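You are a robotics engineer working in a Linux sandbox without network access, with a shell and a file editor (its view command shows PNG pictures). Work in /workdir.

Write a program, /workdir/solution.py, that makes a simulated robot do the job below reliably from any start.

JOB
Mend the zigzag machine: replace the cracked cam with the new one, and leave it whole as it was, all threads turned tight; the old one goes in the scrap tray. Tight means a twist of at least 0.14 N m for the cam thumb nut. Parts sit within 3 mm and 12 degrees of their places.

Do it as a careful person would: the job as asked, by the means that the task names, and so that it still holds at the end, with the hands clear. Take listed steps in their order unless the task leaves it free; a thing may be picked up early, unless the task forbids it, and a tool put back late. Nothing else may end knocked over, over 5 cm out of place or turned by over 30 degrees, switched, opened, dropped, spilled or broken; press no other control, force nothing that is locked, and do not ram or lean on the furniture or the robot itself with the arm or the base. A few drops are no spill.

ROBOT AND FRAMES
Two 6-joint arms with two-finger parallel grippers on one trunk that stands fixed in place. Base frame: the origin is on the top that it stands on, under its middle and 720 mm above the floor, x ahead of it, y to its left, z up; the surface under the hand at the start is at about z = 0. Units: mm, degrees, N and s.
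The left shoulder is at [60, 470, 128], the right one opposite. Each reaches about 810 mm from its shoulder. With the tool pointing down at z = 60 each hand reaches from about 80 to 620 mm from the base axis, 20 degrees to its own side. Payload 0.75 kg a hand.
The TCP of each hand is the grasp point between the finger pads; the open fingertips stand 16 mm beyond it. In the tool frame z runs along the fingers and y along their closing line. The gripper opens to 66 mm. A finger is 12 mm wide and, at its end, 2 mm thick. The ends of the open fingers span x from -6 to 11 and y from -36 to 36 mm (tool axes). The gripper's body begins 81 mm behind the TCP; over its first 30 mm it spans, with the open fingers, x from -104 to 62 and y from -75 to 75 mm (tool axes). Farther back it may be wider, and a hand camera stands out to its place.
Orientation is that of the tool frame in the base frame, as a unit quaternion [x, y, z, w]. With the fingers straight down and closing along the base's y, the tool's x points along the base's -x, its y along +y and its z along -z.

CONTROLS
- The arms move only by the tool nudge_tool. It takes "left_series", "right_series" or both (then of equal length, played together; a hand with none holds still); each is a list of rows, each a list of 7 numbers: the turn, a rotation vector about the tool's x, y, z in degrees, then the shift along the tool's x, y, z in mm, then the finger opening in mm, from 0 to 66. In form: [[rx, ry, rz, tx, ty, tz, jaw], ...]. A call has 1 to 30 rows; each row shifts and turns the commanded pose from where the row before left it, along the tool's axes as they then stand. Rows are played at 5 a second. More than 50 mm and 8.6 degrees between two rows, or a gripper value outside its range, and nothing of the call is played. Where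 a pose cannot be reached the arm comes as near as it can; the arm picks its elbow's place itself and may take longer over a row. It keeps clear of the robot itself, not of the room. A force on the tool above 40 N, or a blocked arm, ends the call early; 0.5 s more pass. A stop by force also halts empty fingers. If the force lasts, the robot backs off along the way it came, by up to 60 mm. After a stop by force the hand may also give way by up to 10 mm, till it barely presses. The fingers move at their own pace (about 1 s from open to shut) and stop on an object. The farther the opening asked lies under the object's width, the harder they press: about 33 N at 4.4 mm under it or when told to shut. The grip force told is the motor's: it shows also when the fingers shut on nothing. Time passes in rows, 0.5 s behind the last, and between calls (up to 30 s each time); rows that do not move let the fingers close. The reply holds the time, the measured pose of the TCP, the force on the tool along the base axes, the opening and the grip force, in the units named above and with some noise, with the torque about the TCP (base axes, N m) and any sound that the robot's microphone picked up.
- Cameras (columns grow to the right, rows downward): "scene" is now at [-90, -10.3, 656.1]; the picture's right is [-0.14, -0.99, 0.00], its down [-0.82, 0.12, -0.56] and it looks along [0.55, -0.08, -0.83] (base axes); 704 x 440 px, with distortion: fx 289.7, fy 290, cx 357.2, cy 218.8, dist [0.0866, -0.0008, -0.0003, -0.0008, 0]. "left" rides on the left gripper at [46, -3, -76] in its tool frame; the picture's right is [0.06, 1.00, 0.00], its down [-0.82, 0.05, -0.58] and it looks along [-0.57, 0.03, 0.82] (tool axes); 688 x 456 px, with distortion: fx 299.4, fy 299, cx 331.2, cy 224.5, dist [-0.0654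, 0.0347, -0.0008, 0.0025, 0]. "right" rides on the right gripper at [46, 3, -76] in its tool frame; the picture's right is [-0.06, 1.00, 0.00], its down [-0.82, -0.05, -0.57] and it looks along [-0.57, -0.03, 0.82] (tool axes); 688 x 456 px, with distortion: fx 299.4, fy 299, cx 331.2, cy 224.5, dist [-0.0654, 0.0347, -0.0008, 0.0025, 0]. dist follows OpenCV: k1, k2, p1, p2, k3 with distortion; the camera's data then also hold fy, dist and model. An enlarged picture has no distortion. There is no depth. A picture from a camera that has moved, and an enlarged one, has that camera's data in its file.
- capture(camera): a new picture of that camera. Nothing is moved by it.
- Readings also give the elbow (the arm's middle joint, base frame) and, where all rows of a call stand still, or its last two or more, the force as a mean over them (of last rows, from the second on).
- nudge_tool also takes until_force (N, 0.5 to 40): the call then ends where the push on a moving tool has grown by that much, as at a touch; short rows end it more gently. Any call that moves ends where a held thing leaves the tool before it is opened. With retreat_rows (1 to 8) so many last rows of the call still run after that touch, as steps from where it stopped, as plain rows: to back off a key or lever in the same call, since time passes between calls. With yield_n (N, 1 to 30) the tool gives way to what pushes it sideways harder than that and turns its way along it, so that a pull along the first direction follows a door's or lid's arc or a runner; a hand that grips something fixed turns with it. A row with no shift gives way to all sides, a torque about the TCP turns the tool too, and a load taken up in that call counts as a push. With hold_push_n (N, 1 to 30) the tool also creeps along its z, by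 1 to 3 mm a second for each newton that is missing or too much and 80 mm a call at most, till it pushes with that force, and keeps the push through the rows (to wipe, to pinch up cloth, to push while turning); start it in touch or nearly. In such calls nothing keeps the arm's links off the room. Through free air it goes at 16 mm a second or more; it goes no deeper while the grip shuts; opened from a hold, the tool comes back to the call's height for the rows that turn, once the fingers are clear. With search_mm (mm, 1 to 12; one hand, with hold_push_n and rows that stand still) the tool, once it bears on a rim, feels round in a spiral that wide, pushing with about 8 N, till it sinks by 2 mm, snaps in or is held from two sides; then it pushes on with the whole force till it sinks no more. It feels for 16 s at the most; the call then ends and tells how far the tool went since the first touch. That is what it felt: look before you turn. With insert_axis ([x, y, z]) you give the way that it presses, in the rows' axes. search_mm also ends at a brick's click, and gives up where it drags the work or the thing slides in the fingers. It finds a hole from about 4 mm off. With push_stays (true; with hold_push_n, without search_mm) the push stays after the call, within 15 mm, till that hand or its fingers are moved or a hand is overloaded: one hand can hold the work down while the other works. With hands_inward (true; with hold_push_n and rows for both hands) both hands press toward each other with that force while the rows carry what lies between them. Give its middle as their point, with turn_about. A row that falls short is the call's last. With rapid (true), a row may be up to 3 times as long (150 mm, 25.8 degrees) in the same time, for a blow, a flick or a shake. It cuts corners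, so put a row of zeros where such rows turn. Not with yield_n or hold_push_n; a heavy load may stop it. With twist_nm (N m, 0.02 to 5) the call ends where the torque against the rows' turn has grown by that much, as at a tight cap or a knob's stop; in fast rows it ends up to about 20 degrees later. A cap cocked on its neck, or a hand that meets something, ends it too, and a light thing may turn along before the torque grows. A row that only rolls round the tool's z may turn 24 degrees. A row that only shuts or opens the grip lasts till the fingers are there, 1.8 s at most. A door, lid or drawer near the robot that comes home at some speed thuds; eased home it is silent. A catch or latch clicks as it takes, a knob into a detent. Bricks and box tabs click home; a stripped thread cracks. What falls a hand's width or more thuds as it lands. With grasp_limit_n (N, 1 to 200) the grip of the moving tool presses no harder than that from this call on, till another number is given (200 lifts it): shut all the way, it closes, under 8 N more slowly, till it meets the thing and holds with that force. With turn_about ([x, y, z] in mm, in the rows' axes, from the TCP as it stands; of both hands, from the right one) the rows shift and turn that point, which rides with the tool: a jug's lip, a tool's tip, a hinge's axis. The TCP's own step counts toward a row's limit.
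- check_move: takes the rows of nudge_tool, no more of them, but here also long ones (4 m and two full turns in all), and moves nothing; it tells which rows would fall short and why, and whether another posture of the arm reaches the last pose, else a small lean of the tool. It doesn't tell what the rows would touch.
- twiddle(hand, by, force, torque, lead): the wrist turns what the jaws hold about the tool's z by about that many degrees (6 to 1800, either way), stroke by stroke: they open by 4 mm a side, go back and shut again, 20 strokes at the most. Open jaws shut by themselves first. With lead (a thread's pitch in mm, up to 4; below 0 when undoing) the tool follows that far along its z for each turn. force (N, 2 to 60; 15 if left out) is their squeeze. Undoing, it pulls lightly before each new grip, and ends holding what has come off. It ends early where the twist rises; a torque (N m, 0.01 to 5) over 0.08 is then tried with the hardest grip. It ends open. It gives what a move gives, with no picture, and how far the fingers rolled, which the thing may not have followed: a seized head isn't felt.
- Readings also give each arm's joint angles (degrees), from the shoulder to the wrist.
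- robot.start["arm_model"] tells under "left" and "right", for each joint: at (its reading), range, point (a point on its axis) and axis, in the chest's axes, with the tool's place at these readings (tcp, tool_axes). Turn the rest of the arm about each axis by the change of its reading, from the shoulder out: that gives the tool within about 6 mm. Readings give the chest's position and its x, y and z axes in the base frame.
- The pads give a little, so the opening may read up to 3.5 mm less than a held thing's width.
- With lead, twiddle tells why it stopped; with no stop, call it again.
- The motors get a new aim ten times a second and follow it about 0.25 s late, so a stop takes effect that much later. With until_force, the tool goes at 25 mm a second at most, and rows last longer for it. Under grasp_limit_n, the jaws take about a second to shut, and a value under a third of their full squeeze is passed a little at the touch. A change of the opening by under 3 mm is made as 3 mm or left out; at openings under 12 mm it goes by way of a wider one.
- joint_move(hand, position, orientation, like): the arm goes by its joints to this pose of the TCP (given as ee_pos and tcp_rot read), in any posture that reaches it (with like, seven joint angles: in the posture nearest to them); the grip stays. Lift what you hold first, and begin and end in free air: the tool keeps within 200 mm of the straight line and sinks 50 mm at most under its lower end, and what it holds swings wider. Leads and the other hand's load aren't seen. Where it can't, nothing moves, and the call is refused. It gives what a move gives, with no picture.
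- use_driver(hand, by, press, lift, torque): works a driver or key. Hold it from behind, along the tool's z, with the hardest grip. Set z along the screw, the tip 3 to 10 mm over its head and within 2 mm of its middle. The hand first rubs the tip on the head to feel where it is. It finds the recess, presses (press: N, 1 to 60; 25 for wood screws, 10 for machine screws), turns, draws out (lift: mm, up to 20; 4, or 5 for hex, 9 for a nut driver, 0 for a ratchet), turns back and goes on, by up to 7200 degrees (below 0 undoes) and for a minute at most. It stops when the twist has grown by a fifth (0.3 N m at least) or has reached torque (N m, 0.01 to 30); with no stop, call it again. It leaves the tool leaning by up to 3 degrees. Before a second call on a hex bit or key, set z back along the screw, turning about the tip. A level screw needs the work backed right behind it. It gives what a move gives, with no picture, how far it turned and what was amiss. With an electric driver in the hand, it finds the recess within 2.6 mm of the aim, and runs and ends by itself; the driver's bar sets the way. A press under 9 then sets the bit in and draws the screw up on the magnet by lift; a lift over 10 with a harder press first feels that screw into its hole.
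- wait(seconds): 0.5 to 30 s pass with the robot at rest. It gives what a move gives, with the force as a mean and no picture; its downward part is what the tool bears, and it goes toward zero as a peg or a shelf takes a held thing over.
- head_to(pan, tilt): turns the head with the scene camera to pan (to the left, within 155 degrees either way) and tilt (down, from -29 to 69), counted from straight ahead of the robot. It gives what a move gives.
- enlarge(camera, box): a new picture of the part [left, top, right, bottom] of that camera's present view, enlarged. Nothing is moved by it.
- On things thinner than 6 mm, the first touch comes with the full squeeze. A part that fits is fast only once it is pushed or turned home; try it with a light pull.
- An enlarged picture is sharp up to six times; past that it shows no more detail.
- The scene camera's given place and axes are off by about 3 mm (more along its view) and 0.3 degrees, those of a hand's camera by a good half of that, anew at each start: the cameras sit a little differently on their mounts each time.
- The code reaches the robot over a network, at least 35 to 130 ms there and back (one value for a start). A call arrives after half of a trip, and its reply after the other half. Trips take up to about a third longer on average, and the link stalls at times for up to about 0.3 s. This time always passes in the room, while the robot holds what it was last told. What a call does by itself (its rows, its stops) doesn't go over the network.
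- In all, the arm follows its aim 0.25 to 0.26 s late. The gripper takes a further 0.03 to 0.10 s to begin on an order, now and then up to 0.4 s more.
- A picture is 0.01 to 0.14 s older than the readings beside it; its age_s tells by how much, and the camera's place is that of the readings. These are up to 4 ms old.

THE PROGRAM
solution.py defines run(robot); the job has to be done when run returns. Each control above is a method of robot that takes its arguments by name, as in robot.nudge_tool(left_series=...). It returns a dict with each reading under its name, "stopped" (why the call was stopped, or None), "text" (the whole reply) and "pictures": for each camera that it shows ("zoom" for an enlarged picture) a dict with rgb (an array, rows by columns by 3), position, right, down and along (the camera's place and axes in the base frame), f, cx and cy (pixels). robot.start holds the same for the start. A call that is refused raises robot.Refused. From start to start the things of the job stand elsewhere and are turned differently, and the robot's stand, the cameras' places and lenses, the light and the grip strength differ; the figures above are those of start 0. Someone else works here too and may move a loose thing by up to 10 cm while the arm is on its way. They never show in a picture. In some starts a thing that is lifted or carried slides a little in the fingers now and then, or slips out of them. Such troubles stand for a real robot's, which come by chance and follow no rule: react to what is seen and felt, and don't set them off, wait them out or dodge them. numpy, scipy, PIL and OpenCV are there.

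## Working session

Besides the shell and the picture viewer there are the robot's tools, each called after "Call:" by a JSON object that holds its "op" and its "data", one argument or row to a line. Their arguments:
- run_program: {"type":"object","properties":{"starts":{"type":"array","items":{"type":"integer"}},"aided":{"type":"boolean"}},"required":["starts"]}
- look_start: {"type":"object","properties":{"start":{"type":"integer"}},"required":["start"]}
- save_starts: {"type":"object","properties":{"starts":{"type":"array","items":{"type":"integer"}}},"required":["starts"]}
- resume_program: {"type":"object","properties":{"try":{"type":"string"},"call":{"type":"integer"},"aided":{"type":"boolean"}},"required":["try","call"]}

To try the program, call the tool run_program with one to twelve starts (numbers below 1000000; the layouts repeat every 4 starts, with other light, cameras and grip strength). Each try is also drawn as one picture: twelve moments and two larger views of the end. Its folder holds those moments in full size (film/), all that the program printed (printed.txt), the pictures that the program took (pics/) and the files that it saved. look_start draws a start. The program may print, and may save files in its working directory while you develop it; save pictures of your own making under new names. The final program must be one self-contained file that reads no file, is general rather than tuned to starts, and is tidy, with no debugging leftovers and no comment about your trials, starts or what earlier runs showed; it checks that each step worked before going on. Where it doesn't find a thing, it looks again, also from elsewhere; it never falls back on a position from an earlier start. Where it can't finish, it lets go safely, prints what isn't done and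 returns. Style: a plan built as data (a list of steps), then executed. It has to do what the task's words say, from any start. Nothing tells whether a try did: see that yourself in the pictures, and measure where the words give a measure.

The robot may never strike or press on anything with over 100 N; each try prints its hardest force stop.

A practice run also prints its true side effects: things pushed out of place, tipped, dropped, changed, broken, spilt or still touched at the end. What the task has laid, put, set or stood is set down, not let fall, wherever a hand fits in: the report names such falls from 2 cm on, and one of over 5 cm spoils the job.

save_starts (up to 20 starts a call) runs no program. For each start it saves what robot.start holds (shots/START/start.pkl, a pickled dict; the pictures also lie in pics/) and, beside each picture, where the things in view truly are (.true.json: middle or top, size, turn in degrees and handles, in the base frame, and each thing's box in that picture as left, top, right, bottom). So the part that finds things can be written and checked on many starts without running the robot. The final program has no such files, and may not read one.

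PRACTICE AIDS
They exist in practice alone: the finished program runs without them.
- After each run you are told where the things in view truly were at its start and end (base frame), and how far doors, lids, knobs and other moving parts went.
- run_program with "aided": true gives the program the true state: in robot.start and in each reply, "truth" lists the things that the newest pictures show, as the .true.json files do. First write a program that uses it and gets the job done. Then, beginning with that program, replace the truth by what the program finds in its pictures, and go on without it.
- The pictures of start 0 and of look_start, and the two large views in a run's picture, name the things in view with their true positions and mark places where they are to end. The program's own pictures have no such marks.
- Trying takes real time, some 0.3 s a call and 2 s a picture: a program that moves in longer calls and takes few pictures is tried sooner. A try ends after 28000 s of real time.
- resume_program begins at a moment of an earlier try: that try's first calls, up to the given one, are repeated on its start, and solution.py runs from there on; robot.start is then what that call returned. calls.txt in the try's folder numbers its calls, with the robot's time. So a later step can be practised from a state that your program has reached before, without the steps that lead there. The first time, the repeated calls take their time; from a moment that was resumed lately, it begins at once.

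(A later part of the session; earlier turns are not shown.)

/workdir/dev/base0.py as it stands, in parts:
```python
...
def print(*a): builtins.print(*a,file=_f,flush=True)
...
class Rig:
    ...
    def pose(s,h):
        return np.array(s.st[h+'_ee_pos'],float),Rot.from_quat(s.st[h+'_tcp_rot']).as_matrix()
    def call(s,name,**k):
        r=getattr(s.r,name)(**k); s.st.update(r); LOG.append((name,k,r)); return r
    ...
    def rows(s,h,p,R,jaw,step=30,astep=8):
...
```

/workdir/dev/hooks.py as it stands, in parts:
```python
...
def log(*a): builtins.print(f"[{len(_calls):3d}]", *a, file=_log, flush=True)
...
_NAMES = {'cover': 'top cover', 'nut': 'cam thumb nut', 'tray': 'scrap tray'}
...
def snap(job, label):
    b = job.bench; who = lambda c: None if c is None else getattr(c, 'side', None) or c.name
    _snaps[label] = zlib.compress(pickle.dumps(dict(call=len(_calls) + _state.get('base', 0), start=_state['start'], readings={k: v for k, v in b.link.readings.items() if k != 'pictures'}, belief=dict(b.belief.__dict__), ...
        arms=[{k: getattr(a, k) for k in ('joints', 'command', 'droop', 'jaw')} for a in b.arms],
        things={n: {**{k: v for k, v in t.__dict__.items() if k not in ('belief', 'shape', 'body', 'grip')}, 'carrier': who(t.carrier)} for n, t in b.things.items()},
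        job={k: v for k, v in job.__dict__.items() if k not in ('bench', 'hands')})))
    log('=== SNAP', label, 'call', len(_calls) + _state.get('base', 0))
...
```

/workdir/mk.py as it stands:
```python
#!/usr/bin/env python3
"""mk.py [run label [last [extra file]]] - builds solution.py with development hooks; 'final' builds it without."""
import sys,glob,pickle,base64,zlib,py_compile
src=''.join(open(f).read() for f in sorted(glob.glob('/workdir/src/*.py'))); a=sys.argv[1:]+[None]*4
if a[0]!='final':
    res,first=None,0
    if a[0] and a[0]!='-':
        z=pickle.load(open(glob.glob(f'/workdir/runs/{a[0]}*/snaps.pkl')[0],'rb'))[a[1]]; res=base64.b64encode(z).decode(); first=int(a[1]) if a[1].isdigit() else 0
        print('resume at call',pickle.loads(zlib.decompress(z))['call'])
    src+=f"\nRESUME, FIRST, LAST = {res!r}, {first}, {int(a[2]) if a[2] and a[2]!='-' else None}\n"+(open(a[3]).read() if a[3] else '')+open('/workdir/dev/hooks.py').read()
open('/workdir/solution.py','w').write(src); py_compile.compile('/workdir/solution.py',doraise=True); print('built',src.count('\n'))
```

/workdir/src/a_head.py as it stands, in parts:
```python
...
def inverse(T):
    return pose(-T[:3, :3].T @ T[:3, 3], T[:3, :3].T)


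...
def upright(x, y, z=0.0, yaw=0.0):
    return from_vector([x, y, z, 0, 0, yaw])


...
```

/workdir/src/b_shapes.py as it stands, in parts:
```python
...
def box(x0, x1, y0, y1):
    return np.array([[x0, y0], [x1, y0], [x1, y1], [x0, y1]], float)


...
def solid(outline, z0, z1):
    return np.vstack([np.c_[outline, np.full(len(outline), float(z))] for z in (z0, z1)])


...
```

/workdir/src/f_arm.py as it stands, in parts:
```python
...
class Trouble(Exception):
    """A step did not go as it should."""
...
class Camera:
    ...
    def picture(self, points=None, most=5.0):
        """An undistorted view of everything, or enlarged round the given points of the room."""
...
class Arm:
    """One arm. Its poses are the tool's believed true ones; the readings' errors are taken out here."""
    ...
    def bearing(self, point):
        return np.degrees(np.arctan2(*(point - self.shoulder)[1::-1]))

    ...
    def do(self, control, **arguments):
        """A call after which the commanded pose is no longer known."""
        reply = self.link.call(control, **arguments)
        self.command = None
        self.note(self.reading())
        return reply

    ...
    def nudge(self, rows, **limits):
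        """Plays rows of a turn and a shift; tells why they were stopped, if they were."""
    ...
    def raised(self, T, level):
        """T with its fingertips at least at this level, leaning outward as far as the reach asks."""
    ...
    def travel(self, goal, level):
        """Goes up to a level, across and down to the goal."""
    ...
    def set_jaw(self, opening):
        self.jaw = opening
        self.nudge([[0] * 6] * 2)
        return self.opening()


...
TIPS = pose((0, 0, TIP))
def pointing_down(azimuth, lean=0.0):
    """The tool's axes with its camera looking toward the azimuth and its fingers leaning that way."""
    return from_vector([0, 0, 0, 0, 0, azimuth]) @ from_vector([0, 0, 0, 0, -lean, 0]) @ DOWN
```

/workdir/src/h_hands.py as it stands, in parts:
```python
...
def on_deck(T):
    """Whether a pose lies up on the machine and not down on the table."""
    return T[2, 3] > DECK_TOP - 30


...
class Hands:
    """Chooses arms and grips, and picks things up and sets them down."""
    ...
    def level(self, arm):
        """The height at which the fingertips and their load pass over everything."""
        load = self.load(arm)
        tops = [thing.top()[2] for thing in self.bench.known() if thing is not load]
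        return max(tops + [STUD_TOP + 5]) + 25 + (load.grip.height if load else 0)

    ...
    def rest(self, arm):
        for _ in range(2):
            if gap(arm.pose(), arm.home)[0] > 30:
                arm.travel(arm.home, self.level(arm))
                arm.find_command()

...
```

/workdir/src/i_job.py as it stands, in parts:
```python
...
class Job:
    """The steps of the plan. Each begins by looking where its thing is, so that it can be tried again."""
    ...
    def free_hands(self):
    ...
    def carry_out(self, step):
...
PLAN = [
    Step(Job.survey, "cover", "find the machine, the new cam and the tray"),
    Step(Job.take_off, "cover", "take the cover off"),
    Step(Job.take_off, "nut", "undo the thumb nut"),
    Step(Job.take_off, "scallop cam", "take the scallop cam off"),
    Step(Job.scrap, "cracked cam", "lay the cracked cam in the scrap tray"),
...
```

```bash
cd /workdir && cat src/d_vision.py src/e_belief.py; sed -n 80,140p dev/hooks.py; cat dev/drop.py
```

```text
# ---------------------------------------------------------------------------- fitting shapes to pictures

class View:
    """An undistorted picture; points are given in the camera's axes."""

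    def __init__(self, picture):
        self.rgb = picture["rgb"].astype(np.float32)
        self.soft = cv2.GaussianBlur(self.rgb, (0, 0), 1.5)
        self.f, self.centre = picture["f"], np.array([picture["cx"], picture["cy"]])
        self.given = camera_pose(picture)
        self.hidden = np.zeros(self.rgb.shape[:2], np.uint8)

    def pixels(self, points):
        return self.f * points[..., :2] / np.maximum(points[..., 2:], 1) + self.centre

    def hide(self, points, border=2.0):
        """Marks the convex hull of these points as hidden."""
        ahead = points[:, 2] > 30
        if ahead.any():
            a, b = points[ahead, None], points[None, ~ahead]
            cuts = a + (b - a) * (a[..., 2:] - 30) / (a[..., 2:] - b[..., 2:])
            pixels = self.pixels(np.vstack([points[ahead], cuts.reshape(-1, 3)]))
            hull = cv2.convexHull(pixels.astype(np.int32))
            cv2.fillConvexPoly(self.hidden, hull, 1)
            cv2.polylines(self.hidden, [hull], True, 1, int(2 * border) + 1)

    def shows(self, pixels):
        height, width = self.hidden.shape
        u, v = np.moveaxis(np.round(pixels).astype(int), -1, 0)
        inside = (u > 3) & (u < width - 4) & (v > 3) & (v < height - 4)
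        return inside & (self.hidden[np.clip(v, 0, height - 1), np.clip(u, 0, width - 1)] == 0)


def camera_pose(picture):
    axes = np.array([picture[k] for k in ("right", "down", "along")], float).T
    return pose(picture["position"], Rotation.from_matrix(axes).as_matrix())


def colours(image, pixels):
    pixels = pixels.astype(np.float32)
    return cv2.remap(image, pixels[..., 0], pixels[..., 1], cv2.INTER_LINEAR, borderMode=cv2.BORDER_REPLICATE)


def strength(change, cue, lenience):
    """How much a change of colour speaks for an edge."""
    agreement = (change * cue).sum(-1)
    return np.where(lenience > 0, np.maximum(agreement, lenience * np.linalg.norm(change, axis=-1)), agreement)


class Samples:
    """The edge points of a shape that face a camera, given the shape's pose in the camera's axes."""

    def __init__(self, shape, T):
        eye, rows = inverse(T)[:3, 3], []
        for edges in shape:
            points, shown = edges.seen_from(eye)
            same = np.tile([*edges.cue, edges.depth, edges.weight, edges.lenience], (len(points), 1))
            rows.append(np.c_[points, edges.along, edges.out, same][shown])
        table = np.vstack(rows)
        self.points, self.along, self.out, self.cue = (table[:, k:k + 3] for k in (0, 3, 6, 9))
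        self.depth, self.weight, self.lenience = table[:, 12:].T


def contrast_score(view, samples, poses, spread):
    """For each pose, how well the colours on the two sides of the edges agree with the shape."""
    step = spread * samples.depth[:, None] * samples.out
    sides = [view.pixels(np.einsum("kij,nj->kni", poses[:, :3, :3], samples.points + sign * step) + poses[:, None, :3, 3])
             for sign in (-1, 1)]
    inner, outer = (colours(view.soft, side) for side in sides)
    contrast = strength(inner - outer, samples.cue, samples.lenience) / (15 + (inner + outer).mean(-1) / 2)
    return (np.clip(contrast / .3, -.5, 1) * view.shows(sides[0]) * view.shows(sides[1])) @ samples.weight


def rough_pose(view, shape, T, covariance, random, count=1200):
    """Cross-entropy search round T; gives the best step in the shape's own axes."""
    samples, weights = Samples(shape, T), np.linalg.inv(covariance)
    mean, scatter = np.zeros(6), 1.5 * covariance
    for spread in (1, 1, 1, .8, .7, .5, .4):
        steps = mean + random.standard_normal((count, 6)) @ np.linalg.cholesky(scatter).T
        poses = np.tile(np.eye(4), (count, 1, 1))
        poses[:, :3, :3], poses[:, :3, 3] = Rotation.from_rotvec(steps[:, 3:], degrees=True).as_matrix(), steps[:, :3]
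        score = sum(contrast_score(view, samples, T @ poses, k * spread) for k in (1, .4))
        score -= .3 * ((steps @ weights) * steps).sum(1)
        best = steps[np.argsort(-score)[:40]]
        mean, scatter = best[:15].mean(0), 1.3 * np.cov(best.T) + .1 * scatter
    return mean


def nearest_edges(view, samples, T, reach):
    """Searches across each edge point: which show, which were found, and the offsets and normals."""
    at = view.pixels(transform(T, samples.points))
    along = unit(view.pixels(transform(T, samples.points + .1 * samples.along)) - at + 1e-9)
    normal = along[:, ::-1] * [1, -1]
    outward = view.pixels(transform(T, samples.points + .1 * samples.out)) - at
    normal *= np.where((outward * normal).sum(1) < 0, -1, 1)[:, None]
    offsets = np.arange(-reach - 3, reach + 3.1, .5)
    line = at[:, None] + normal[:, None] * offsets[:, None]
    profile = np.mean([colours(view.rgb, line + k * along[:, None]) for k in (-1, 0, 1)], 0)
    change = -2 * ndimage.gaussian_filter1d(profile, 1.8, axis=1, order=1)
    slope = strength(change, samples.cue[:, None], samples.lenience[:, None])
    peak = (slope >= np.roll(slope, 1, 1)) & (slope > np.roll(slope, -1, 1)) & (abs(offsets) <= reach)
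    merit = peak * slope * np.exp(-.5 * (offsets / (.8 * reach)) ** 2)
    row, k = np.arange(len(at)), np.clip(merit.argmax(1), 1, len(offsets) - 2)
    a, b, c = slope[row, k - 1], slope[row, k], slope[row, k + 1]
    offset = offsets[k] + np.clip(.25 * (a - c) / np.minimum(a - 2 * b + c, -1e-6), -.5, .5)
    shown = view.shows(at + 2 * normal) & view.shows(at - 2 * normal) & (transform(T, samples.points)[:, 2] > 20)
    return shown, shown & peak[row, k] & (b > .8 + .015 * profile.mean((1, 2))), offset, normal


class Fit:
    """A shape's pose in the camera's axes, refined from a guess with a given covariance.

    step leads from the guess to the pose; information is what the picture alone tells of it;
    support is the share of the edge points in sight that lie on an edge.
    """

    def __init__(self, view, shape, guess, covariance, step):
        weights = np.linalg.inv(covariance)
        for reach in (9, 6, 4, 3, 3, 2.5):
            T = guess @ from_vector(step)
            samples = Samples(shape, T)
            shown, found, offset, normal = nearest_edges(view, samples, T, reach)
            X = transform(T, samples.points)
            pull = (view.f / X[:, 2:] * np.c_[normal, -(normal * X[:, :2]).sum(1) / X[:, 2]]) @ T[:3, :3]
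            J = np.c_[pull, np.radians(np.cross(samples.points, pull))]
            change = np.zeros(6)
            for _ in range(6):
                trust = found * samples.weight / (1 + ((offset - J @ change) / (reach / 3)) ** 2) ** 2
                self.information = J.T @ (J * trust[:, None])
                change = np.linalg.solve(self.information + weights, J.T @ (trust * offset) - weights @ step)
            step = to_vector(from_vector(step) @ from_vector(change))
        close = found & (abs(offset - J @ change) < 1.5)
        self.step, self.pose = step, guess @ from_vector(step)
        self.count = close.sum()
        self.support = (close @ samples.weight) / max(shown @ samples.weight, 1)
        self.merit = close @ samples.weight - .5 * step @ weights @ step
        self.good = self.support > .55 and self.count >= 14 and step @ weights @ step < 40


def fit_shape(view, shape, guess, covariance):
    """The best fit from the guess itself and, where that is loose or fits badly, from searches round it."""
    random = np.random.default_rng(0)
    fits = [Fit(view, shape, guess, covariance, np.zeros(6))]
    loose = view.f * np.sqrt(np.trace(covariance[:3, :3])) / np.linalg.norm(guess[:3, 3]) > 6
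    for attempt in range(3):
        if max(fit.support for fit in fits) < .75 or (loose and attempt == 0):
            fits.append(Fit(view, shape, guess, covariance, rough_pose(view, shape, guess, covariance, random)))
    return max(fits, key=lambda fit: fit.merit)


def best_places(view, shape, camera, places, apart, count):
    """Of these upright poses (x, y, z, yaw), the few separate ones at which the shape suits the picture best."""
    poses = np.tile(np.eye(4), (len(places), 1, 1))
    poses[:, :3, 3], poses[:, :3, :3] = places[:, :3], Rotation.from_euler("z", places[:, 3:], degrees=True).as_matrix()
    poses, scores = inverse(camera) @ poses, np.zeros(len(places))
    patch = np.unique(places // (150, 150, 1, 20), axis=0, return_inverse=True)[1].ravel()
    for members in (np.flatnonzero(patch == k) for k in range(patch.max() + 1)):
        samples = Samples(shape, poses[members[len(members) // 2]])
        samples.lenience *= places[0, 2] > 0  # against the table, the colours have to follow their cue
        scores[members] = contrast_score(view, samples, poses[members], 1) / samples.weight.sum()
    best = []
    while len(best) < count and scores.max() > .15:
        best.append(places[scores.argmax()])
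        scores[np.linalg.norm(places[:, :2] - best[-1][:2], axis=1) < apart] = 0
    return best


def grid(*axes):
    return np.stack(np.meshgrid(*axes, indexing="ij"), -1).reshape(-1, len(axes)).astype(float)


# ---------------------------------------------------------------------------- what the robot believes

class Belief:
    """One Kalman filter over named blocks of corrections: to the cameras, the arms and the things."""

    def __init__(self):
        self.span, self.x, self.P = {}, np.zeros(0), np.zeros((0, 0))

    def __getitem__(self, name):
        return self.x[self.span[name]]

    def forget(self, name, sigma, keep=0.0):
        """Lets a block fall back to zero with this spread, wholly or in part."""
        if name not in self.span:
            self.span[name] = slice(len(self.x), len(self.x) + len(sigma))
            self.x, self.P = np.pad(self.x, (0, len(sigma))), np.pad(self.P, (0, len(sigma)))
        block = self.span[name]
        self.x[block] *= keep
        self.P[block] *= keep
        self.P[:, block] *= keep
        self.loosen(name, np.sqrt(1 - keep ** 2) * np.array(sigma))

    def loosen(self, name, sigma):
        self.P[self.span[name], self.span[name]] += np.diag(np.square(sigma))

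    def spread(self, measure):
        """The derivative of the pose measure() by the corrections, and that pose's covariance."""
        now = self.x

        def trial(x):
            self.x = x
            return measure()

        J = derivative(trial, now)
        self.x = now
        return J, J @ self.P @ J.T + .1 ** 2 * np.eye(6)

    def learn(self, measure, fit):
        """Takes in a fit that began at measure() with the covariance of spread(measure)."""
        before = self.x
        for _ in range(3):
            J, S = self.spread(measure)
            miss = to_vector(inverse(measure()) @ fit.pose) + J @ (self.x - before)
            self.x = before + self.P @ J.T @ np.linalg.solve(S, miss)
        gain = fit.information @ np.linalg.inv(np.eye(6) + S @ fit.information)
        self.P = self.P - self.P @ J.T @ gain @ J @ self.P
        self.P = (self.P + self.P.T) / 2


class Thing:
    """A thing that stands on the table (no carrier), sits on another thing or is held by an arm."""

    def __init__(self, belief, name, shape, body, grip=None):
        self.belief, self.name, self.shape, self.body, self.grip = belief, name, shape, body, grip
        self.carrier, self.anchor, self.last_seen = None, None, None
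        self.height = max(part[:, 2].max() for part in body)

    def put(self, carrier, anchor, sigma):
        self.carrier, self.anchor = carrier, anchor
        self.belief.forget(self.name, sigma)

    def lose(self):
        if self.anchor is not None:
            self.last_seen = self.top()
        self.carrier, self.anchor = None, None

    def local(self):
        return self.anchor @ from_vector(self.belief[self.name])

    def pose(self):
        return self.carrier.pose() @ self.local() if self.carrier else self.local()

    def top(self):
        return transform(self.pose(), [0, 0, self.height])

        arms=[{k: getattr(a, k) for k in ('joints', 'command', 'droop', 'jaw')} for a in b.arms],
        things={n: {**{k: v for k, v in t.__dict__.items() if k not in ('belief', 'shape', 'body', 'grip')}, 'carrier': who(t.carrier)} for n, t in b.things.items()},
        job={k: v for k, v in job.__dict__.items() if k not in ('bench', 'hands')})))
    log('=== SNAP', label, 'call', len(_calls) + _state.get('base', 0))
_jobinit = Job.__init__
def _init(self, robot):
    if RESUME is None:
        _state['start'] = _lean(robot.start); return _jobinit(self, robot)
    s = pickle.loads(zlib.decompress(base64.b64decode(RESUME))); _state['start'] = s['start']; _state['base'] = s['call']
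    class Stand:
        start = s['start']
        def __getattr__(_, k): return getattr(robot, k)
    _jobinit(self, Stand()); b = self.bench; b.link.readings.update(s['readings']); b.belief.__dict__.update(s['belief']); b.head.given = s['given']; self.__dict__.update(s['job'])
    log('resumed: clock', s['readings']['clock'], robot.start.get('clock'), s['readings']['left_ee_pos'], robot.start.get('left_ee_pos'))
    for a, d in zip(b.arms, s['arms']): a.__dict__.update(d)
    who = {None: None, **b.things, **{a.side: a for a in b.arms}}
    for n, d in s['things'].items(): b.things[n].__dict__.update({**d, 'carrier': who[d['carrier']]})
Job.__init__ = _init
def _step(i, f, text):
    def g(job, *a):
        if str(i) not in _snaps: snap(job, str(i))
        log('=== STEP', i, text, 't', job.bench.link.readings['clock'], 'cpu', round(time.process_time())); return f(job, *a)
    return g
PLAN[:] = [Step(_step(i, p[0], p[-1]), *p[1:]) for i, p in enumerate(PLAN)][FIRST:LAST]
_run = run
def run(robot):
    import traceback
    try: (experiment if 'experiment' in globals() else _run)(robot)
    except Exception: log(traceback.format_exc()); builtins.print(traceback.format_exc()[-600:])
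    finally:
        pickle.dump(_fits, open('fits.pkl', 'wb')); pickle.dump(_calls, open('calls.pkl', 'wb')); pickle.dump(_snaps, open('snaps.pkl', 'wb')); pickle.dump(_plays, open('plays.pkl', 'wb')); log('cpu', time.process_time())

def experiment(robot):
    job = Job(robot); b = job.bench; rnd = np.random.default_rng(int(robot.start['pictures']['scene']['rgb'].sum()))
    todo = {'nut', 'scallop cam', 'cracked cam'}; lift = Hands.lift
    def dropping(self, thing):
        lift(self, thing)
        if thing.name in todo and thing.pose()[2, 3] > 200:
            todo.discard(thing.name); arm = thing.carrier; d = rnd.uniform(2, 25); a = rnd.uniform(40, 100) * (1 if arm.side == 'left' else -1); z = rnd.uniform(252, 272)
            if abs(arm.wrist()) > 100: arm.roll(-arm.wrist())
            T = thing.pose(); arm.glide(arm.raised(self.holding(thing, shifted(T, d * np.cos(np.radians(a)), d * np.sin(np.radians(a)), z - T[2, 3])), 0))
            arm.set_jaw(45); robot.wait(seconds=2); arm.set_jaw(0)
            raise Trouble(f'DROPPED {thing.name} d {d:.0f} z {z:.0f}')
    Hands.lift = dropping
    for step in PLAN[:2]: job.carry_out(step)
    for step in PLAN[2:5]:
        th = b.things[step.thing]
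        try: step.action(job, th)
        except Trouble as e: print(e); job.free_hands()
        b.head.picture(); print('LIES', th.name, truth(th.name))
        try:
            job.take_stock(th); print('FOUND', v6(th.pose()), truth(th.name)); job.move_aside(th); print('MOVED')
        except Trouble as e: print('FAILED', e); job.free_hands()
        if th.anchor is not None and th.carrier is b.machine: break
```

View /workdir/runs/045_start140/film.png

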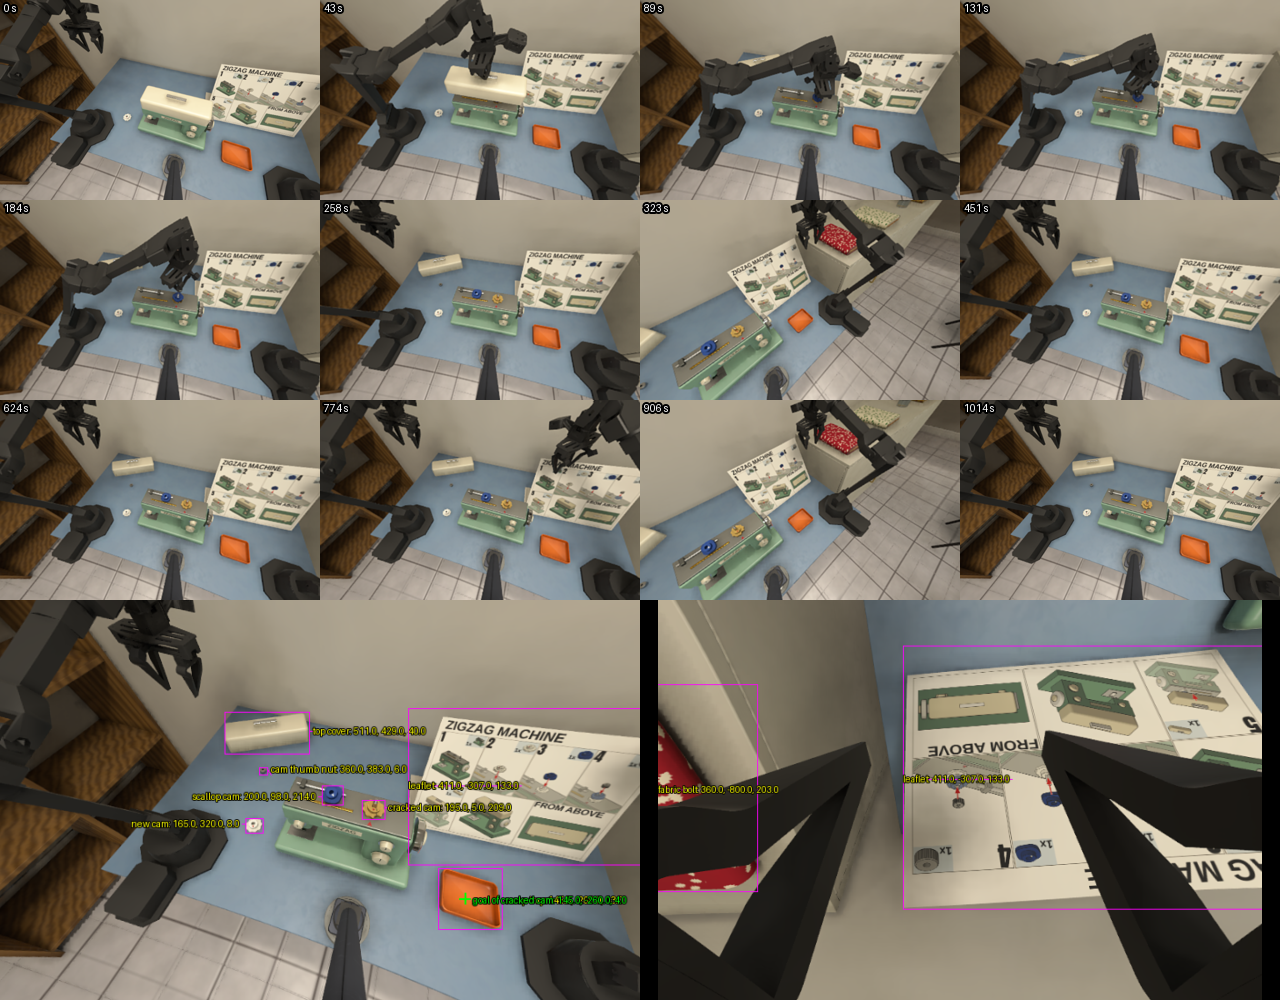

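```bash
cd /workdir && cat > solution.py <<'EOF'
def run(robot):
    r = robot.capture(camera='scene')
    for t in r.get('truth', []):
        if 'scallop' in t['name']:
            print(t); b = t['box']
    cx, cy = (b[0] + b[2]) / 2, (b[1] + b[3]) / 2
    robot.enlarge(camera='scene', box=[int(cx - 64), int(cy - 40), int(cx + 64), int(cy + 40)])
EOF
```

```text
(no output)
```

Call:
{"op": "resume_program", "data": {
  "try": "045_start140",
  "call": 188,
  "aided": true
}}

```text
start 140: the program crashed; ended at 237 s after 1 calls; force stops 0; side effects: none; picture: runs/046_start140/film.png
truly, at the start (base frame, mm): new cam middle [165.0, 320.0, 8.0], turned -65.0 degrees; top cover middle [195.0, 57.0, 230.0], turned -90.0 degrees; scrap tray top [145.0, -260.0, 4.0], turned -90.0 degrees; leaflet middle [411.0, -307.0, 133.0], turned -86.0 degrees; fabric bolt middle [360.0, -800.0, 203.0], turned -91.0 degrees; scrap tray middle [145.0, -260.0, 13.0], turned -90.0 degrees
truly, at the end (base frame, mm): new cam middle [165.0, 320.0, 8.0], turned -65.0 degrees; scallop cam middle [200.0, 98.0, 214.0], turned -48.0 degrees; top cover middle [511.0, 429.0, 40.0], turned -60.0 degrees; cam thumb nut middle [360.0, 383.0, 6.0], turned -165.0 degrees; cracked cam middle [195.0, 5.0, 209.0], turned -90.0 degrees; scrap tray top [145.0, -260.0, 4.0], turned -90.0 degrees; leaflet middle [411.0, -307.0, 133.0], turned -86.0 degrees; fabric bolt middle [360.0, -800.0, 203.0], turned -91.0 degrees; scrap tray middle [145.0, -260.0, 13.0], turned -90.0 degrees
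{'name': 'scallop cam', 'centre': [200.0, 98.0, 214.0], 'size': [45.0, 45.0, 16.0], 'yaw': -48.0, 'tilt': 15, 'foot_top_z': [201.0, 228.0]}
Traceback (most recent call last):
  File "solution.py", line 5, in run
    print(t); b = t['box']
                  ~^^^^^^^
KeyError: 'box'
```

```bash
cd /workdir && cat > dev/drop2.py <<'EOF'

def experiment(robot):
    job = Job(robot); b = job.bench; rnd = np.random.default_rng(int(robot.start['pictures']['scene']['rgb'].sum()) + 1)
    st = dict(row=None); play = Arm.play; nudge = Arm.nudge; travel = Hands.travel
    def my_travel(self, arm, goal):
        load = self.load(arm)
        if load and load is not b.cover: st.update(row=int(rnd.integers(4, 13)) if on_deck(load.pose()) else int(rnd.integers(5, 22)), width=load.grip.width, name=load.name)
        travel(self, arm, goal)
    def my_nudge(self, rows, **k):
        if st['row'] is None or not np.any(np.array(rows)[:, 3:]): return nudge(self, rows, **k)
        n = min(st['row'], len(rows) - 3); st['row'] = None
        series = [[*map(float, r), 0 if i < n - 1 else st['width'] + 6] for i, r in enumerate(rows[:n + 1])]
        self.do('nudge_tool', **{self.side + '_series': series}); robot_wait(); self.set_jaw(0)
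        raise Trouble(f"DROPPED {st['name']} row {n} tips {(self.pose() @ TIPS)[:3, 3].round()}")
    def robot_wait(): b.link.call('wait', seconds=1.5)
    Hands.travel = my_travel; Arm.nudge = my_nudge
    for step in PLAN[:2]: job.carry_out(step)
    for step in PLAN[2:6]:
        th = b.things[step.thing]
        try: step.action(job, th)
        except Trouble as e: log(e); msg = str(e); job.free_hands()
        if not msg.startswith('DROPPED'): print(msg); break
        snap(job, 'd' + th.name)
        b.head.picture(); t = _state['truth'].get(_NAMES.get(th.name, th.name)); by = 'head'
        if t:
            c = np.array(t['centre']); b.head.picture(solid(box(-40, 40, -40, 40), -20, 20) + c, 6)
        else:
            for arm in b.arms:
                for x, y in ((400, 130), (130, 230)):
                    if t: break
                    point = np.array([x, y * np.sign(arm.shoulder[1]), 0])
                    tips = upright(*point[:2], 300, arm.bearing(point)) @ pose((-40, 0, 0)) @ pointing_down(0, -10); arm.jaw = 66
                    arm.travel(arm.raised(tips @ inverse(TIPS), 0), job.hands.level(arm)); arm.camera.picture()
                    t = _state['truth'].get(_NAMES.get(th.name, th.name)); by = arm.side
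                job.hands.rest(arm)
        builtins.print(msg[8:], '->', t and (by, t['centre'], 'tilt', t['tilt']))
        log('LIES', th.name, by, t)
        if t and np.hypot(t['centre'][0] - 195, t['centre'][1] - 5) < 25 and t['centre'][2] > 190: break
EOF
./mk.py - - - dev/drop2.py
```

```text
built 1754
```

Call:
{"op": "run_program", "data": {
  "starts": [0,1,2,3,4,5,6,8,9,10,11,12],
  "aided": true
}}

```text
start 0: the program ran to its end; ended at 202 s after 239 calls; force stops 0; side effects: none; picture: runs/047_start0/film.png
truly, at the start (base frame, mm): new cam middle [165.0, 320.0, 8.0], turned -65.0 degrees; top cover middle [195.0, 57.0, 230.0], turned -90.0 degrees; scrap tray top [145.0, -260.0, 4.0], turned -90.0 degrees; leaflet middle [411.0, -307.0, 133.0], turned -86.0 degrees; fabric bolt middle [360.0, -800.0, 203.0], turned -91.0 degrees; scrap tray middle [145.0, -260.0, 13.0], turned -90.0 degrees
truly, at the end (base frame, mm): new cam middle [165.0, 320.0, 8.0], turned -65.0 degrees; scallop cam middle [195.0, 5.0, 225.0], turned -90.0 degrees; top cover middle [509.0, 429.0, 40.0], turned -60.0 degrees; cam thumb nut middle [195.0, 5.0, 245.0], turned -84.0 degrees; cracked cam middle [195.0, 5.0, 209.0], turned -90.0 degrees; scrap tray top [145.0, -260.0, 4.0], turned -90.0 degrees; leaflet middle [411.0, -307.0, 133.0], turned -86.0 degrees; fabric bolt middle [360.0, -800.0, 203.0], turned -91.0 degrees; scrap tray middle [145.0, -260.0, 13.0], turned -90.0 degrees
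nut row 2 tips [200.   5. 277.] -> ('head', [195.0, 5.0, 245.0], 'tilt', 0)

start 1: the program ran to its end; ended at 196 s after 220 calls; force stops 0; side effects: none; picture: runs/047_start1/film.png
truly, at the start (base frame, mm): new cam middle [165.0, 320.0, 8.0], turned -65.0 degrees; top cover middle [195.0, 57.0, 230.0], turned -90.0 degrees; scrap tray top [145.0, -260.0, 4.0], turned -90.0 degrees; leaflet middle [425.0, -315.0, 133.0], turned -81.0 degrees; fabric bolt middle [360.0, -800.0, 203.0], turned -91.0 degrees; scrap tray middle [145.0, -260.0, 13.0], turned -90.0 degrees
truly, at the end (base frame, mm): new cam middle [165.0, 320.0, 8.0], turned -65.0 degrees; scallop cam middle [195.0, 5.0, 225.0], turned -90.0 degrees; top cover middle [479.0, 446.0, 40.0], turned -45.0 degrees; cam thumb nut middle [195.0, 5.0, 245.0], turned -72.0 degrees; cracked cam middle [195.0, 5.0, 209.0], turned -90.0 degrees; scrap tray top [145.0, -260.0, 4.0], turned -90.0 degrees; leaflet middle [425.0, -315.0, 133.0], turned -81.0 degrees; fabric bolt middle [360.0, -800.0, 203.0], turned -91.0 degrees; scrap tray middle [145.0, -260.0, 13.0], turned -90.0 degrees
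nut row 2 tips [195.   6. 273.] -> ('head', [195.0, 5.0, 245.0], 'tilt', 0)

start 2: the program ran to its end; ended at 216 s after 143 calls; force stops 0; side effects: none; picture: runs/047_start2/film.png
truly, at the start (base frame, mm): new cam middle [165.0, 320.0, 8.0], turned -65.0 degrees; top cover middle [195.0, 57.0, 230.0], turned -90.0 degrees; scrap tray top [145.0, -260.0, 4.0], turned -90.0 degrees; leaflet middle [464.0, -315.0, 133.0], turned -74.0 degrees; fabric bolt middle [360.0, -800.0, 203.0], turned -91.0 degrees; scrap tray middle [145.0, -260.0, 13.0], turned -90.0 degrees
truly, at the end (base frame, mm): new cam middle [165.0, 320.0, 8.0], turned -65.0 degrees; scallop cam middle [195.0, 5.0, 225.0], turned -90.0 degrees; top cover middle [479.0, 441.0, 40.0], turned -45.0 degrees; cam thumb nut middle [195.0, 5.0, 245.0], turned -177.0 degrees; cracked cam middle [195.0, 5.0, 209.0], turned -90.0 degrees; scrap tray top [145.0, -260.0, 4.0], turned -90.0 degrees; leaflet middle [464.0, -315.0, 133.0], turned -74.0 degrees; fabric bolt middle [360.0, -800.0, 203.0], turned -91.0 degrees; scrap tray middle [145.0, -260.0, 13.0], turned -90.0 degrees
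nut row 2 tips [200.   6. 273.] -> ('head', [195.0, 5.0, 245.0], 'tilt', 0)

start 3: the program ran to its end; ended at 304 s after 262 calls; force stops 0; side effects: zz cracked was dropped, not set down; picture: runs/047_start3/film.png
truly, at the start (base frame, mm): new cam middle [165.0, 320.0, 8.0], turned -65.0 degrees; top cover middle [195.0, 57.0, 230.0], turned -90.0 degrees; scrap tray top [145.0, -260.0, 4.0], turned -90.0 degrees; leaflet middle [427.0, -336.0, 133.0], turned -93.0 degrees; fabric bolt middle [360.0, -800.0, 203.0], turned -91.0 degrees; scrap tray middle [145.0, -260.0, 13.0], turned -90.0 degrees
truly, at the end (base frame, mm): new cam middle [168.0, 279.0, 8.0], turned -71.0 degrees; scallop cam middle [589.0, 223.0, 8.0], turned 152.0 degrees; top cover middle [511.0, 434.0, 40.0], turned -60.0 degrees; cam thumb nut middle [166.0, 40.0, 208.0], turned -146.0 degrees; cracked cam middle [96.0, -182.0, 8.0], turned 130.0 degrees; scrap tray top [145.0, -270.0, 4.0], turned -88.0 degrees; leaflet middle [427.0, -336.0, 133.0], turned -93.0 degrees; fabric bolt middle [360.0, -800.0, 203.0], turned -91.0 degrees; scrap tray middle [145.0, -270.0, 13.0], turned -88.0 degrees
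nut row 2 tips [196.   9. 277.] -> ('head', [166.0, 40.0, 208.0], 'tilt', 90)
scallop cam row 12 tips [309. 254. 287.] -> ('head', [589.0, 223.0, 8.0], 'tilt', 180)
cracked cam row 8 tips [ 161. -175.  283.] -> ('head', [96.0, -182.0, 8.0], 'tilt', 0)
new cam row 13 tips [172. 246. 285.] -> ('head', [168.0, 279.0, 8.0], 'tilt', 0)

start 4: the program ran to its end; ended at 202 s after 137 calls; force stops 0; side effects: none; picture: runs/047_start4/film.png
truly, at the start (base frame, mm): new cam middle [165.0, 320.0, 8.0], turned -65.0 degrees; top cover middle [195.0, 57.0, 230.0], turned -90.0 degrees; scrap tray top [145.0, -260.0, 4.0], turned -90.0 degrees; leaflet middle [411.0, -307.0, 133.0], turned -86.0 degrees; fabric bolt middle [360.0, -800.0, 203.0], turned -91.0 degrees; scrap tray middle [145.0, -260.0, 13.0], turned -90.0 degrees
truly, at the end (base frame, mm): new cam middle [165.0, 320.0, 8.0], turned -65.0 degrees; scallop cam middle [195.0, 5.0, 225.0], turned -90.0 degrees; top cover middle [541.0, 429.0, 40.0], turned -76.0 degrees; cam thumb nut middle [195.0, 5.0, 245.0], turned -83.0 degrees; cracked cam middle [195.0, 5.0, 209.0], turned -90.0 degrees; scrap tray top [145.0, -260.0, 4.0], turned -90.0 degrees; leaflet middle [411.0, -307.0, 133.0], turned -86.0 degrees; fabric bolt middle [360.0, -800.0, 203.0], turned -91.0 degrees; scrap tray middle [145.0, -260.0, 13.0], turned -90.0 degrees
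nut row 2 tips [200.   7. 277.] -> ('head', [195.0, 5.0, 245.0], 'tilt', 0)

start 5: the program ran to its end; ended at 310 s after 221 calls; force stops 0; side effects: zz nut on the floor; zz cracked was dropped, not set down; picture: runs/047_start5/film.png
truly, at the start (base frame, mm): new cam middle [165.0, 320.0, 8.0], turned -65.0 degrees; top cover middle [195.0, 57.0, 230.0], turned -90.0 degrees; scrap tray top [145.0, -260.0, 4.0], turned -90.0 degrees; leaflet middle [425.0, -315.0, 133.0], turned -81.0 degrees; fabric bolt middle [360.0, -800.0, 203.0], turned -91.0 degrees; scrap tray middle [145.0, -260.0, 13.0], turned -90.0 degrees
truly, at the end (base frame, mm): new cam middle [170.0, 268.0, 8.0], turned 69.0 degrees; scallop cam middle [357.0, 167.0, 8.0], turned 101.0 degrees; top cover middle [503.0, 428.0, 40.0], turned -60.0 degrees; cracked cam middle [121.0, -241.0, 12.0], turned 160.0 degrees; scrap tray top [145.0, -261.0, 4.0], turned -91.0 degrees; leaflet middle [425.0, -315.0, 133.0], turned -81.0 degrees; fabric bolt middle [360.0, -800.0, 203.0], turned -91.0 degrees; scrap tray middle [145.0, -261.0, 13.0], turned -91.0 degrees
nut row 2 tips [199.   3. 277.] -> None
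scallop cam row 7 tips [264. 150. 282.] -> ('head', [357.0, 167.0, 8.0], 'tilt', 0)
cracked cam row 10 tips [ 160. -220.  285.] -> ('head', [121.0, -241.0, 12.0], 'tilt', 180)
new cam row 14 tips [176. 225. 283.] -> ('head', [170.0, 268.0, 8.0], 'tilt', 180)

start 6: the program ran to its end; ended at 313 s after 241 calls; force stops 0; side effects: zz nut on the floor; zz cracked was dropped, not set down; picture: runs/047_start6/film.png
truly, at the start (base frame, mm): new cam middle [165.0, 320.0, 8.0], turned -65.0 degrees; top cover middle [195.0, 57.0, 230.0], turned -90.0 degrees; scrap tray top [145.0, -260.0, 4.0], turned -90.0 degrees; leaflet middle [464.0, -315.0, 133.0], turned -74.0 degrees; fabric bolt middle [360.0, -800.0, 203.0], turned -91.0 degrees; scrap tray middle [145.0, -260.0, 13.0], turned -90.0 degrees
truly, at the end (base frame, mm): new cam middle [156.0, 367.0, 8.0], turned 93.0 degrees; scallop cam middle [515.0, 83.0, 8.0], turned 57.0 degrees; top cover middle [514.0, 440.0, 40.0], turned -60.0 degrees; cracked cam middle [159.0, -283.0, 12.0], turned -94.0 degrees; scrap tray top [145.0, -262.0, 4.0], turned -90.0 degrees; leaflet middle [464.0, -315.0, 133.0], turned -74.0 degrees; fabric bolt middle [360.0, -800.0, 203.0], turned -91.0 degrees; scrap tray middle [145.0, -262.0, 13.0], turned -90.0 degrees
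nut row 2 tips [198.  12. 275.] -> None
scallop cam row 7 tips [261. 160. 285.] -> ('head', [515.0, 83.0, 8.0], 'tilt', 180)
cracked cam row 6 tips [ 176. -126.  283.] -> ('head', [159.0, -283.0, 12.0], 'tilt', 0)
new cam row 7 tips [166. 320. 233.] -> ('head', [156.0, 367.0, 8.0], 'tilt', 180)

start 8: the program ran to its end; ended at 352 s after 342 calls; force stops 0; side effects: zz cracked on the floor; zz nut on the floor; zz cracked was dropped, not set down; picture: runs/047_start8/film.png
truly, at the start (base frame, mm): new cam middle [165.0, 320.0, 8.0], turned -65.0 degrees; top cover middle [195.0, 57.0, 230.0], turned -90.0 degrees; scrap tray top [145.0, -260.0, 4.0], turned -90.0 degrees; leaflet middle [411.0, -307.0, 133.0], turned -86.0 degrees; fabric bolt middle [360.0, -800.0, 203.0], turned -91.0 degrees; scrap tray middle [145.0, -260.0, 13.0], turned -90.0 degrees
truly, at the end (base frame, mm): new cam middle [167.0, 319.0, 8.0], turned -57.0 degrees; top cover middle [510.0, 447.0, 40.0], turned -61.0 degrees; cracked cam middle [-162.0, 85.0, -712.0], turned -41.0 degrees; scrap tray top [145.0, -260.0, 4.0], turned -90.0 degrees; leaflet middle [411.0, -307.0, 133.0], turned -86.0 degrees; fabric bolt middle [360.0, -800.0, 203.0], turned -91.0 degrees; scrap tray middle [145.0, -260.0, 13.0], turned -90.0 degrees
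nut row 2 tips [198.   7. 277.] -> None
scallop cam row 11 tips [297. 235. 284.] -> ('left', [323.0, 209.0, 8.0], 'tilt', 180)
cracked cam row 5 tips [ 179. -103.  280.] -> ('head', [-162.0, 85.0, -712.0], 'tilt', 180)
new cam row 10 tips [169. 298. 283.] -> ('head', [167.0, 319.0, 8.0], 'tilt', 0)

start 9: the program ran to its end; ended at 193 s after 216 calls; force stops 0; side effects: none; picture: runs/047_start9/film.png
truly, at the start (base frame, mm): new cam middle [165.0, 320.0, 8.0], turned -65.0 degrees; top cover middle [195.0, 57.0, 230.0], turned -90.0 degrees; scrap tray top [145.0, -260.0, 4.0], turned -90.0 degrees; leaflet middle [425.0, -315.0, 133.0], turned -81.0 degrees; fabric bolt middle [360.0, -800.0, 203.0], turned -91.0 degrees; scrap tray middle [145.0, -260.0, 13.0], turned -90.0 degrees
truly, at the end (base frame, mm): new cam middle [165.0, 320.0, 8.0], turned -65.0 degrees; scallop cam middle [195.0, 5.0, 225.0], turned -90.0 degrees; top cover middle [508.0, 426.0, 40.0], turned -60.0 degrees; cam thumb nut middle [195.0, 5.0, 245.0], turned -84.0 degrees; cracked cam middle [195.0, 5.0, 209.0], turned -90.0 degrees; scrap tray top [145.0, -260.0, 4.0], turned -90.0 degrees; leaflet middle [425.0, -315.0, 133.0], turned -81.0 degrees; fabric bolt middle [360.0, -800.0, 203.0], turned -91.0 degrees; scrap tray middle [145.0, -260.0, 13.0], turned -90.0 degrees
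nut row 2 tips [197.   6. 277.] -> ('head', [195.0, 5.0, 245.0], 'tilt', 0)

start 10: the program ran to its end; ended at 321 s after 239 calls; force stops 0; side effects: zz cracked was dropped, not set down; picture: runs/047_start10/film.png
truly, at the start (base frame, mm): new cam middle [165.0, 320.0, 8.0], turned -65.0 degrees; top cover middle [195.0, 57.0, 230.0], turned -90.0 degrees; scrap tray top [145.0, -260.0, 4.0], turned -90.0 degrees; leaflet middle [464.0, -315.0, 133.0], turned -74.0 degrees; fabric bolt middle [360.0, -800.0, 203.0], turned -91.0 degrees; scrap tray middle [145.0, -260.0, 13.0], turned -90.0 degrees
truly, at the end (base frame, mm): new cam middle [272.0, 424.0, 8.0], turned 173.0 degrees; scallop cam middle [471.0, 227.0, 8.0], turned -50.0 degrees; top cover middle [512.0, 442.0, 40.0], turned -60.0 degrees; cam thumb nut middle [635.0, -8.0, 11.0], turned -109.0 degrees; cracked cam middle [152.0, -282.0, 12.0], turned 123.0 degrees; scrap tray top [145.0, -262.0, 4.0], turned -90.0 degrees; leaflet middle [464.0, -315.0, 133.0], turned -74.0 degrees; fabric bolt middle [360.0, -800.0, 203.0], turned -91.0 degrees; scrap tray middle [145.0, -262.0, 13.0], turned -90.0 degrees
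nut row 2 tips [196.   9. 273.] -> ('head', [635.0, -8.0, 11.0], 'tilt', 90)
scallop cam row 11 tips [298. 236. 286.] -> ('head', [471.0, 227.0, 8.0], 'tilt', 0)
cracked cam row 10 tips [ 158. -216.  285.] -> ('head', [152.0, -282.0, 12.0], 'tilt', 180)
new cam row 18 tips [181. 160. 282.] -> ('head', [272.0, 424.0, 8.0], 'tilt', 180)

start 11: the program ran to its end; ended at 207 s after 168 calls; force stops 0; side effects: none; picture: runs/047_start11/film.png
truly, at the start (base frame, mm): new cam middle [165.0, 320.0, 8.0], turned -65.0 degrees; top cover middle [195.0, 57.0, 230.0], turned -90.0 degrees; scrap tray top [145.0, -260.0, 4.0], turned -90.0 degrees; leaflet middle [427.0, -336.0, 133.0], turned -93.0 degrees; fabric bolt middle [360.0, -800.0, 203.0], turned -91.0 degrees; scrap tray middle [145.0, -260.0, 13.0], turned -90.0 degrees
truly, at the end (base frame, mm): new cam middle [165.0, 320.0, 8.0], turned -65.0 degrees; scallop cam middle [195.0, 5.0, 225.0], turned -90.0 degrees; top cover middle [526.0, 433.0, 40.0], turned -75.0 degrees; cam thumb nut middle [195.0, 5.0, 245.0], turned -175.0 degrees; cracked cam middle [195.0, 5.0, 209.0], turned -90.0 degrees; scrap tray top [145.0, -260.0, 4.0], turned -90.0 degrees; leaflet middle [427.0, -336.0, 133.0], turned -93.0 degrees; fabric bolt middle [360.0, -800.0, 203.0], turned -91.0 degrees; scrap tray middle [145.0, -260.0, 13.0], turned -90.0 degrees
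nut row 2 tips [195.   5. 276.] -> ('head', [195.0, 5.0, 245.0], 'tilt', 0)

start 12: the program ran to its end; ended at 318 s after 351 calls; force stops 0; side effects: zz cracked was dropped, not set down; picture: runs/047_start12/film.png
truly, at the start (base frame, mm): new cam middle [165.0, 320.0, 8.0], turned -65.0 degrees; top cover middle [195.0, 57.0, 230.0], turned -90.0 degrees; scrap tray top [145.0, -260.0, 4.0], turned -90.0 degrees; leaflet middle [411.0, -307.0, 133.0], turned -86.0 degrees; fabric bolt middle [360.0, -800.0, 203.0], turned -91.0 degrees; scrap tray middle [145.0, -260.0, 13.0], turned -90.0 degrees
truly, at the end (base frame, mm): new cam middle [185.0, 292.0, 8.0], turned -73.0 degrees; scallop cam middle [566.0, 260.0, 8.0], turned 180.0 degrees; top cover middle [508.0, 432.0, 40.0], turned -60.0 degrees; cam thumb nut middle [170.0, 35.0, 208.0], turned -101.0 degrees; cracked cam middle [185.0, -37.0, 205.0], turned -98.0 degrees; scrap tray top [145.0, -260.0, 4.0], turned -90.0 degrees; leaflet middle [411.0, -307.0, 133.0], turned -86.0 degrees; fabric bolt middle [360.0, -800.0, 203.0], turned -91.0 degrees; scrap tray middle [145.0, -260.0, 13.0], turned -90.0 degrees
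nut row 2 tips [197.   3. 271.] -> ('head', [170.0, 35.0, 208.0], 'tilt', 90)
scallop cam row 7 tips [261. 147. 282.] -> ('head', [566.0, 260.0, 8.0], 'tilt', 180)
cracked cam row 4 tips [181. -84. 283.] -> ('head', [185.0, -37.0, 205.0], 'tilt', 0)
new cam row 12 tips [172. 259. 283.] -> ('head', [185.0, 292.0, 8.0], 'tilt', 0)
```

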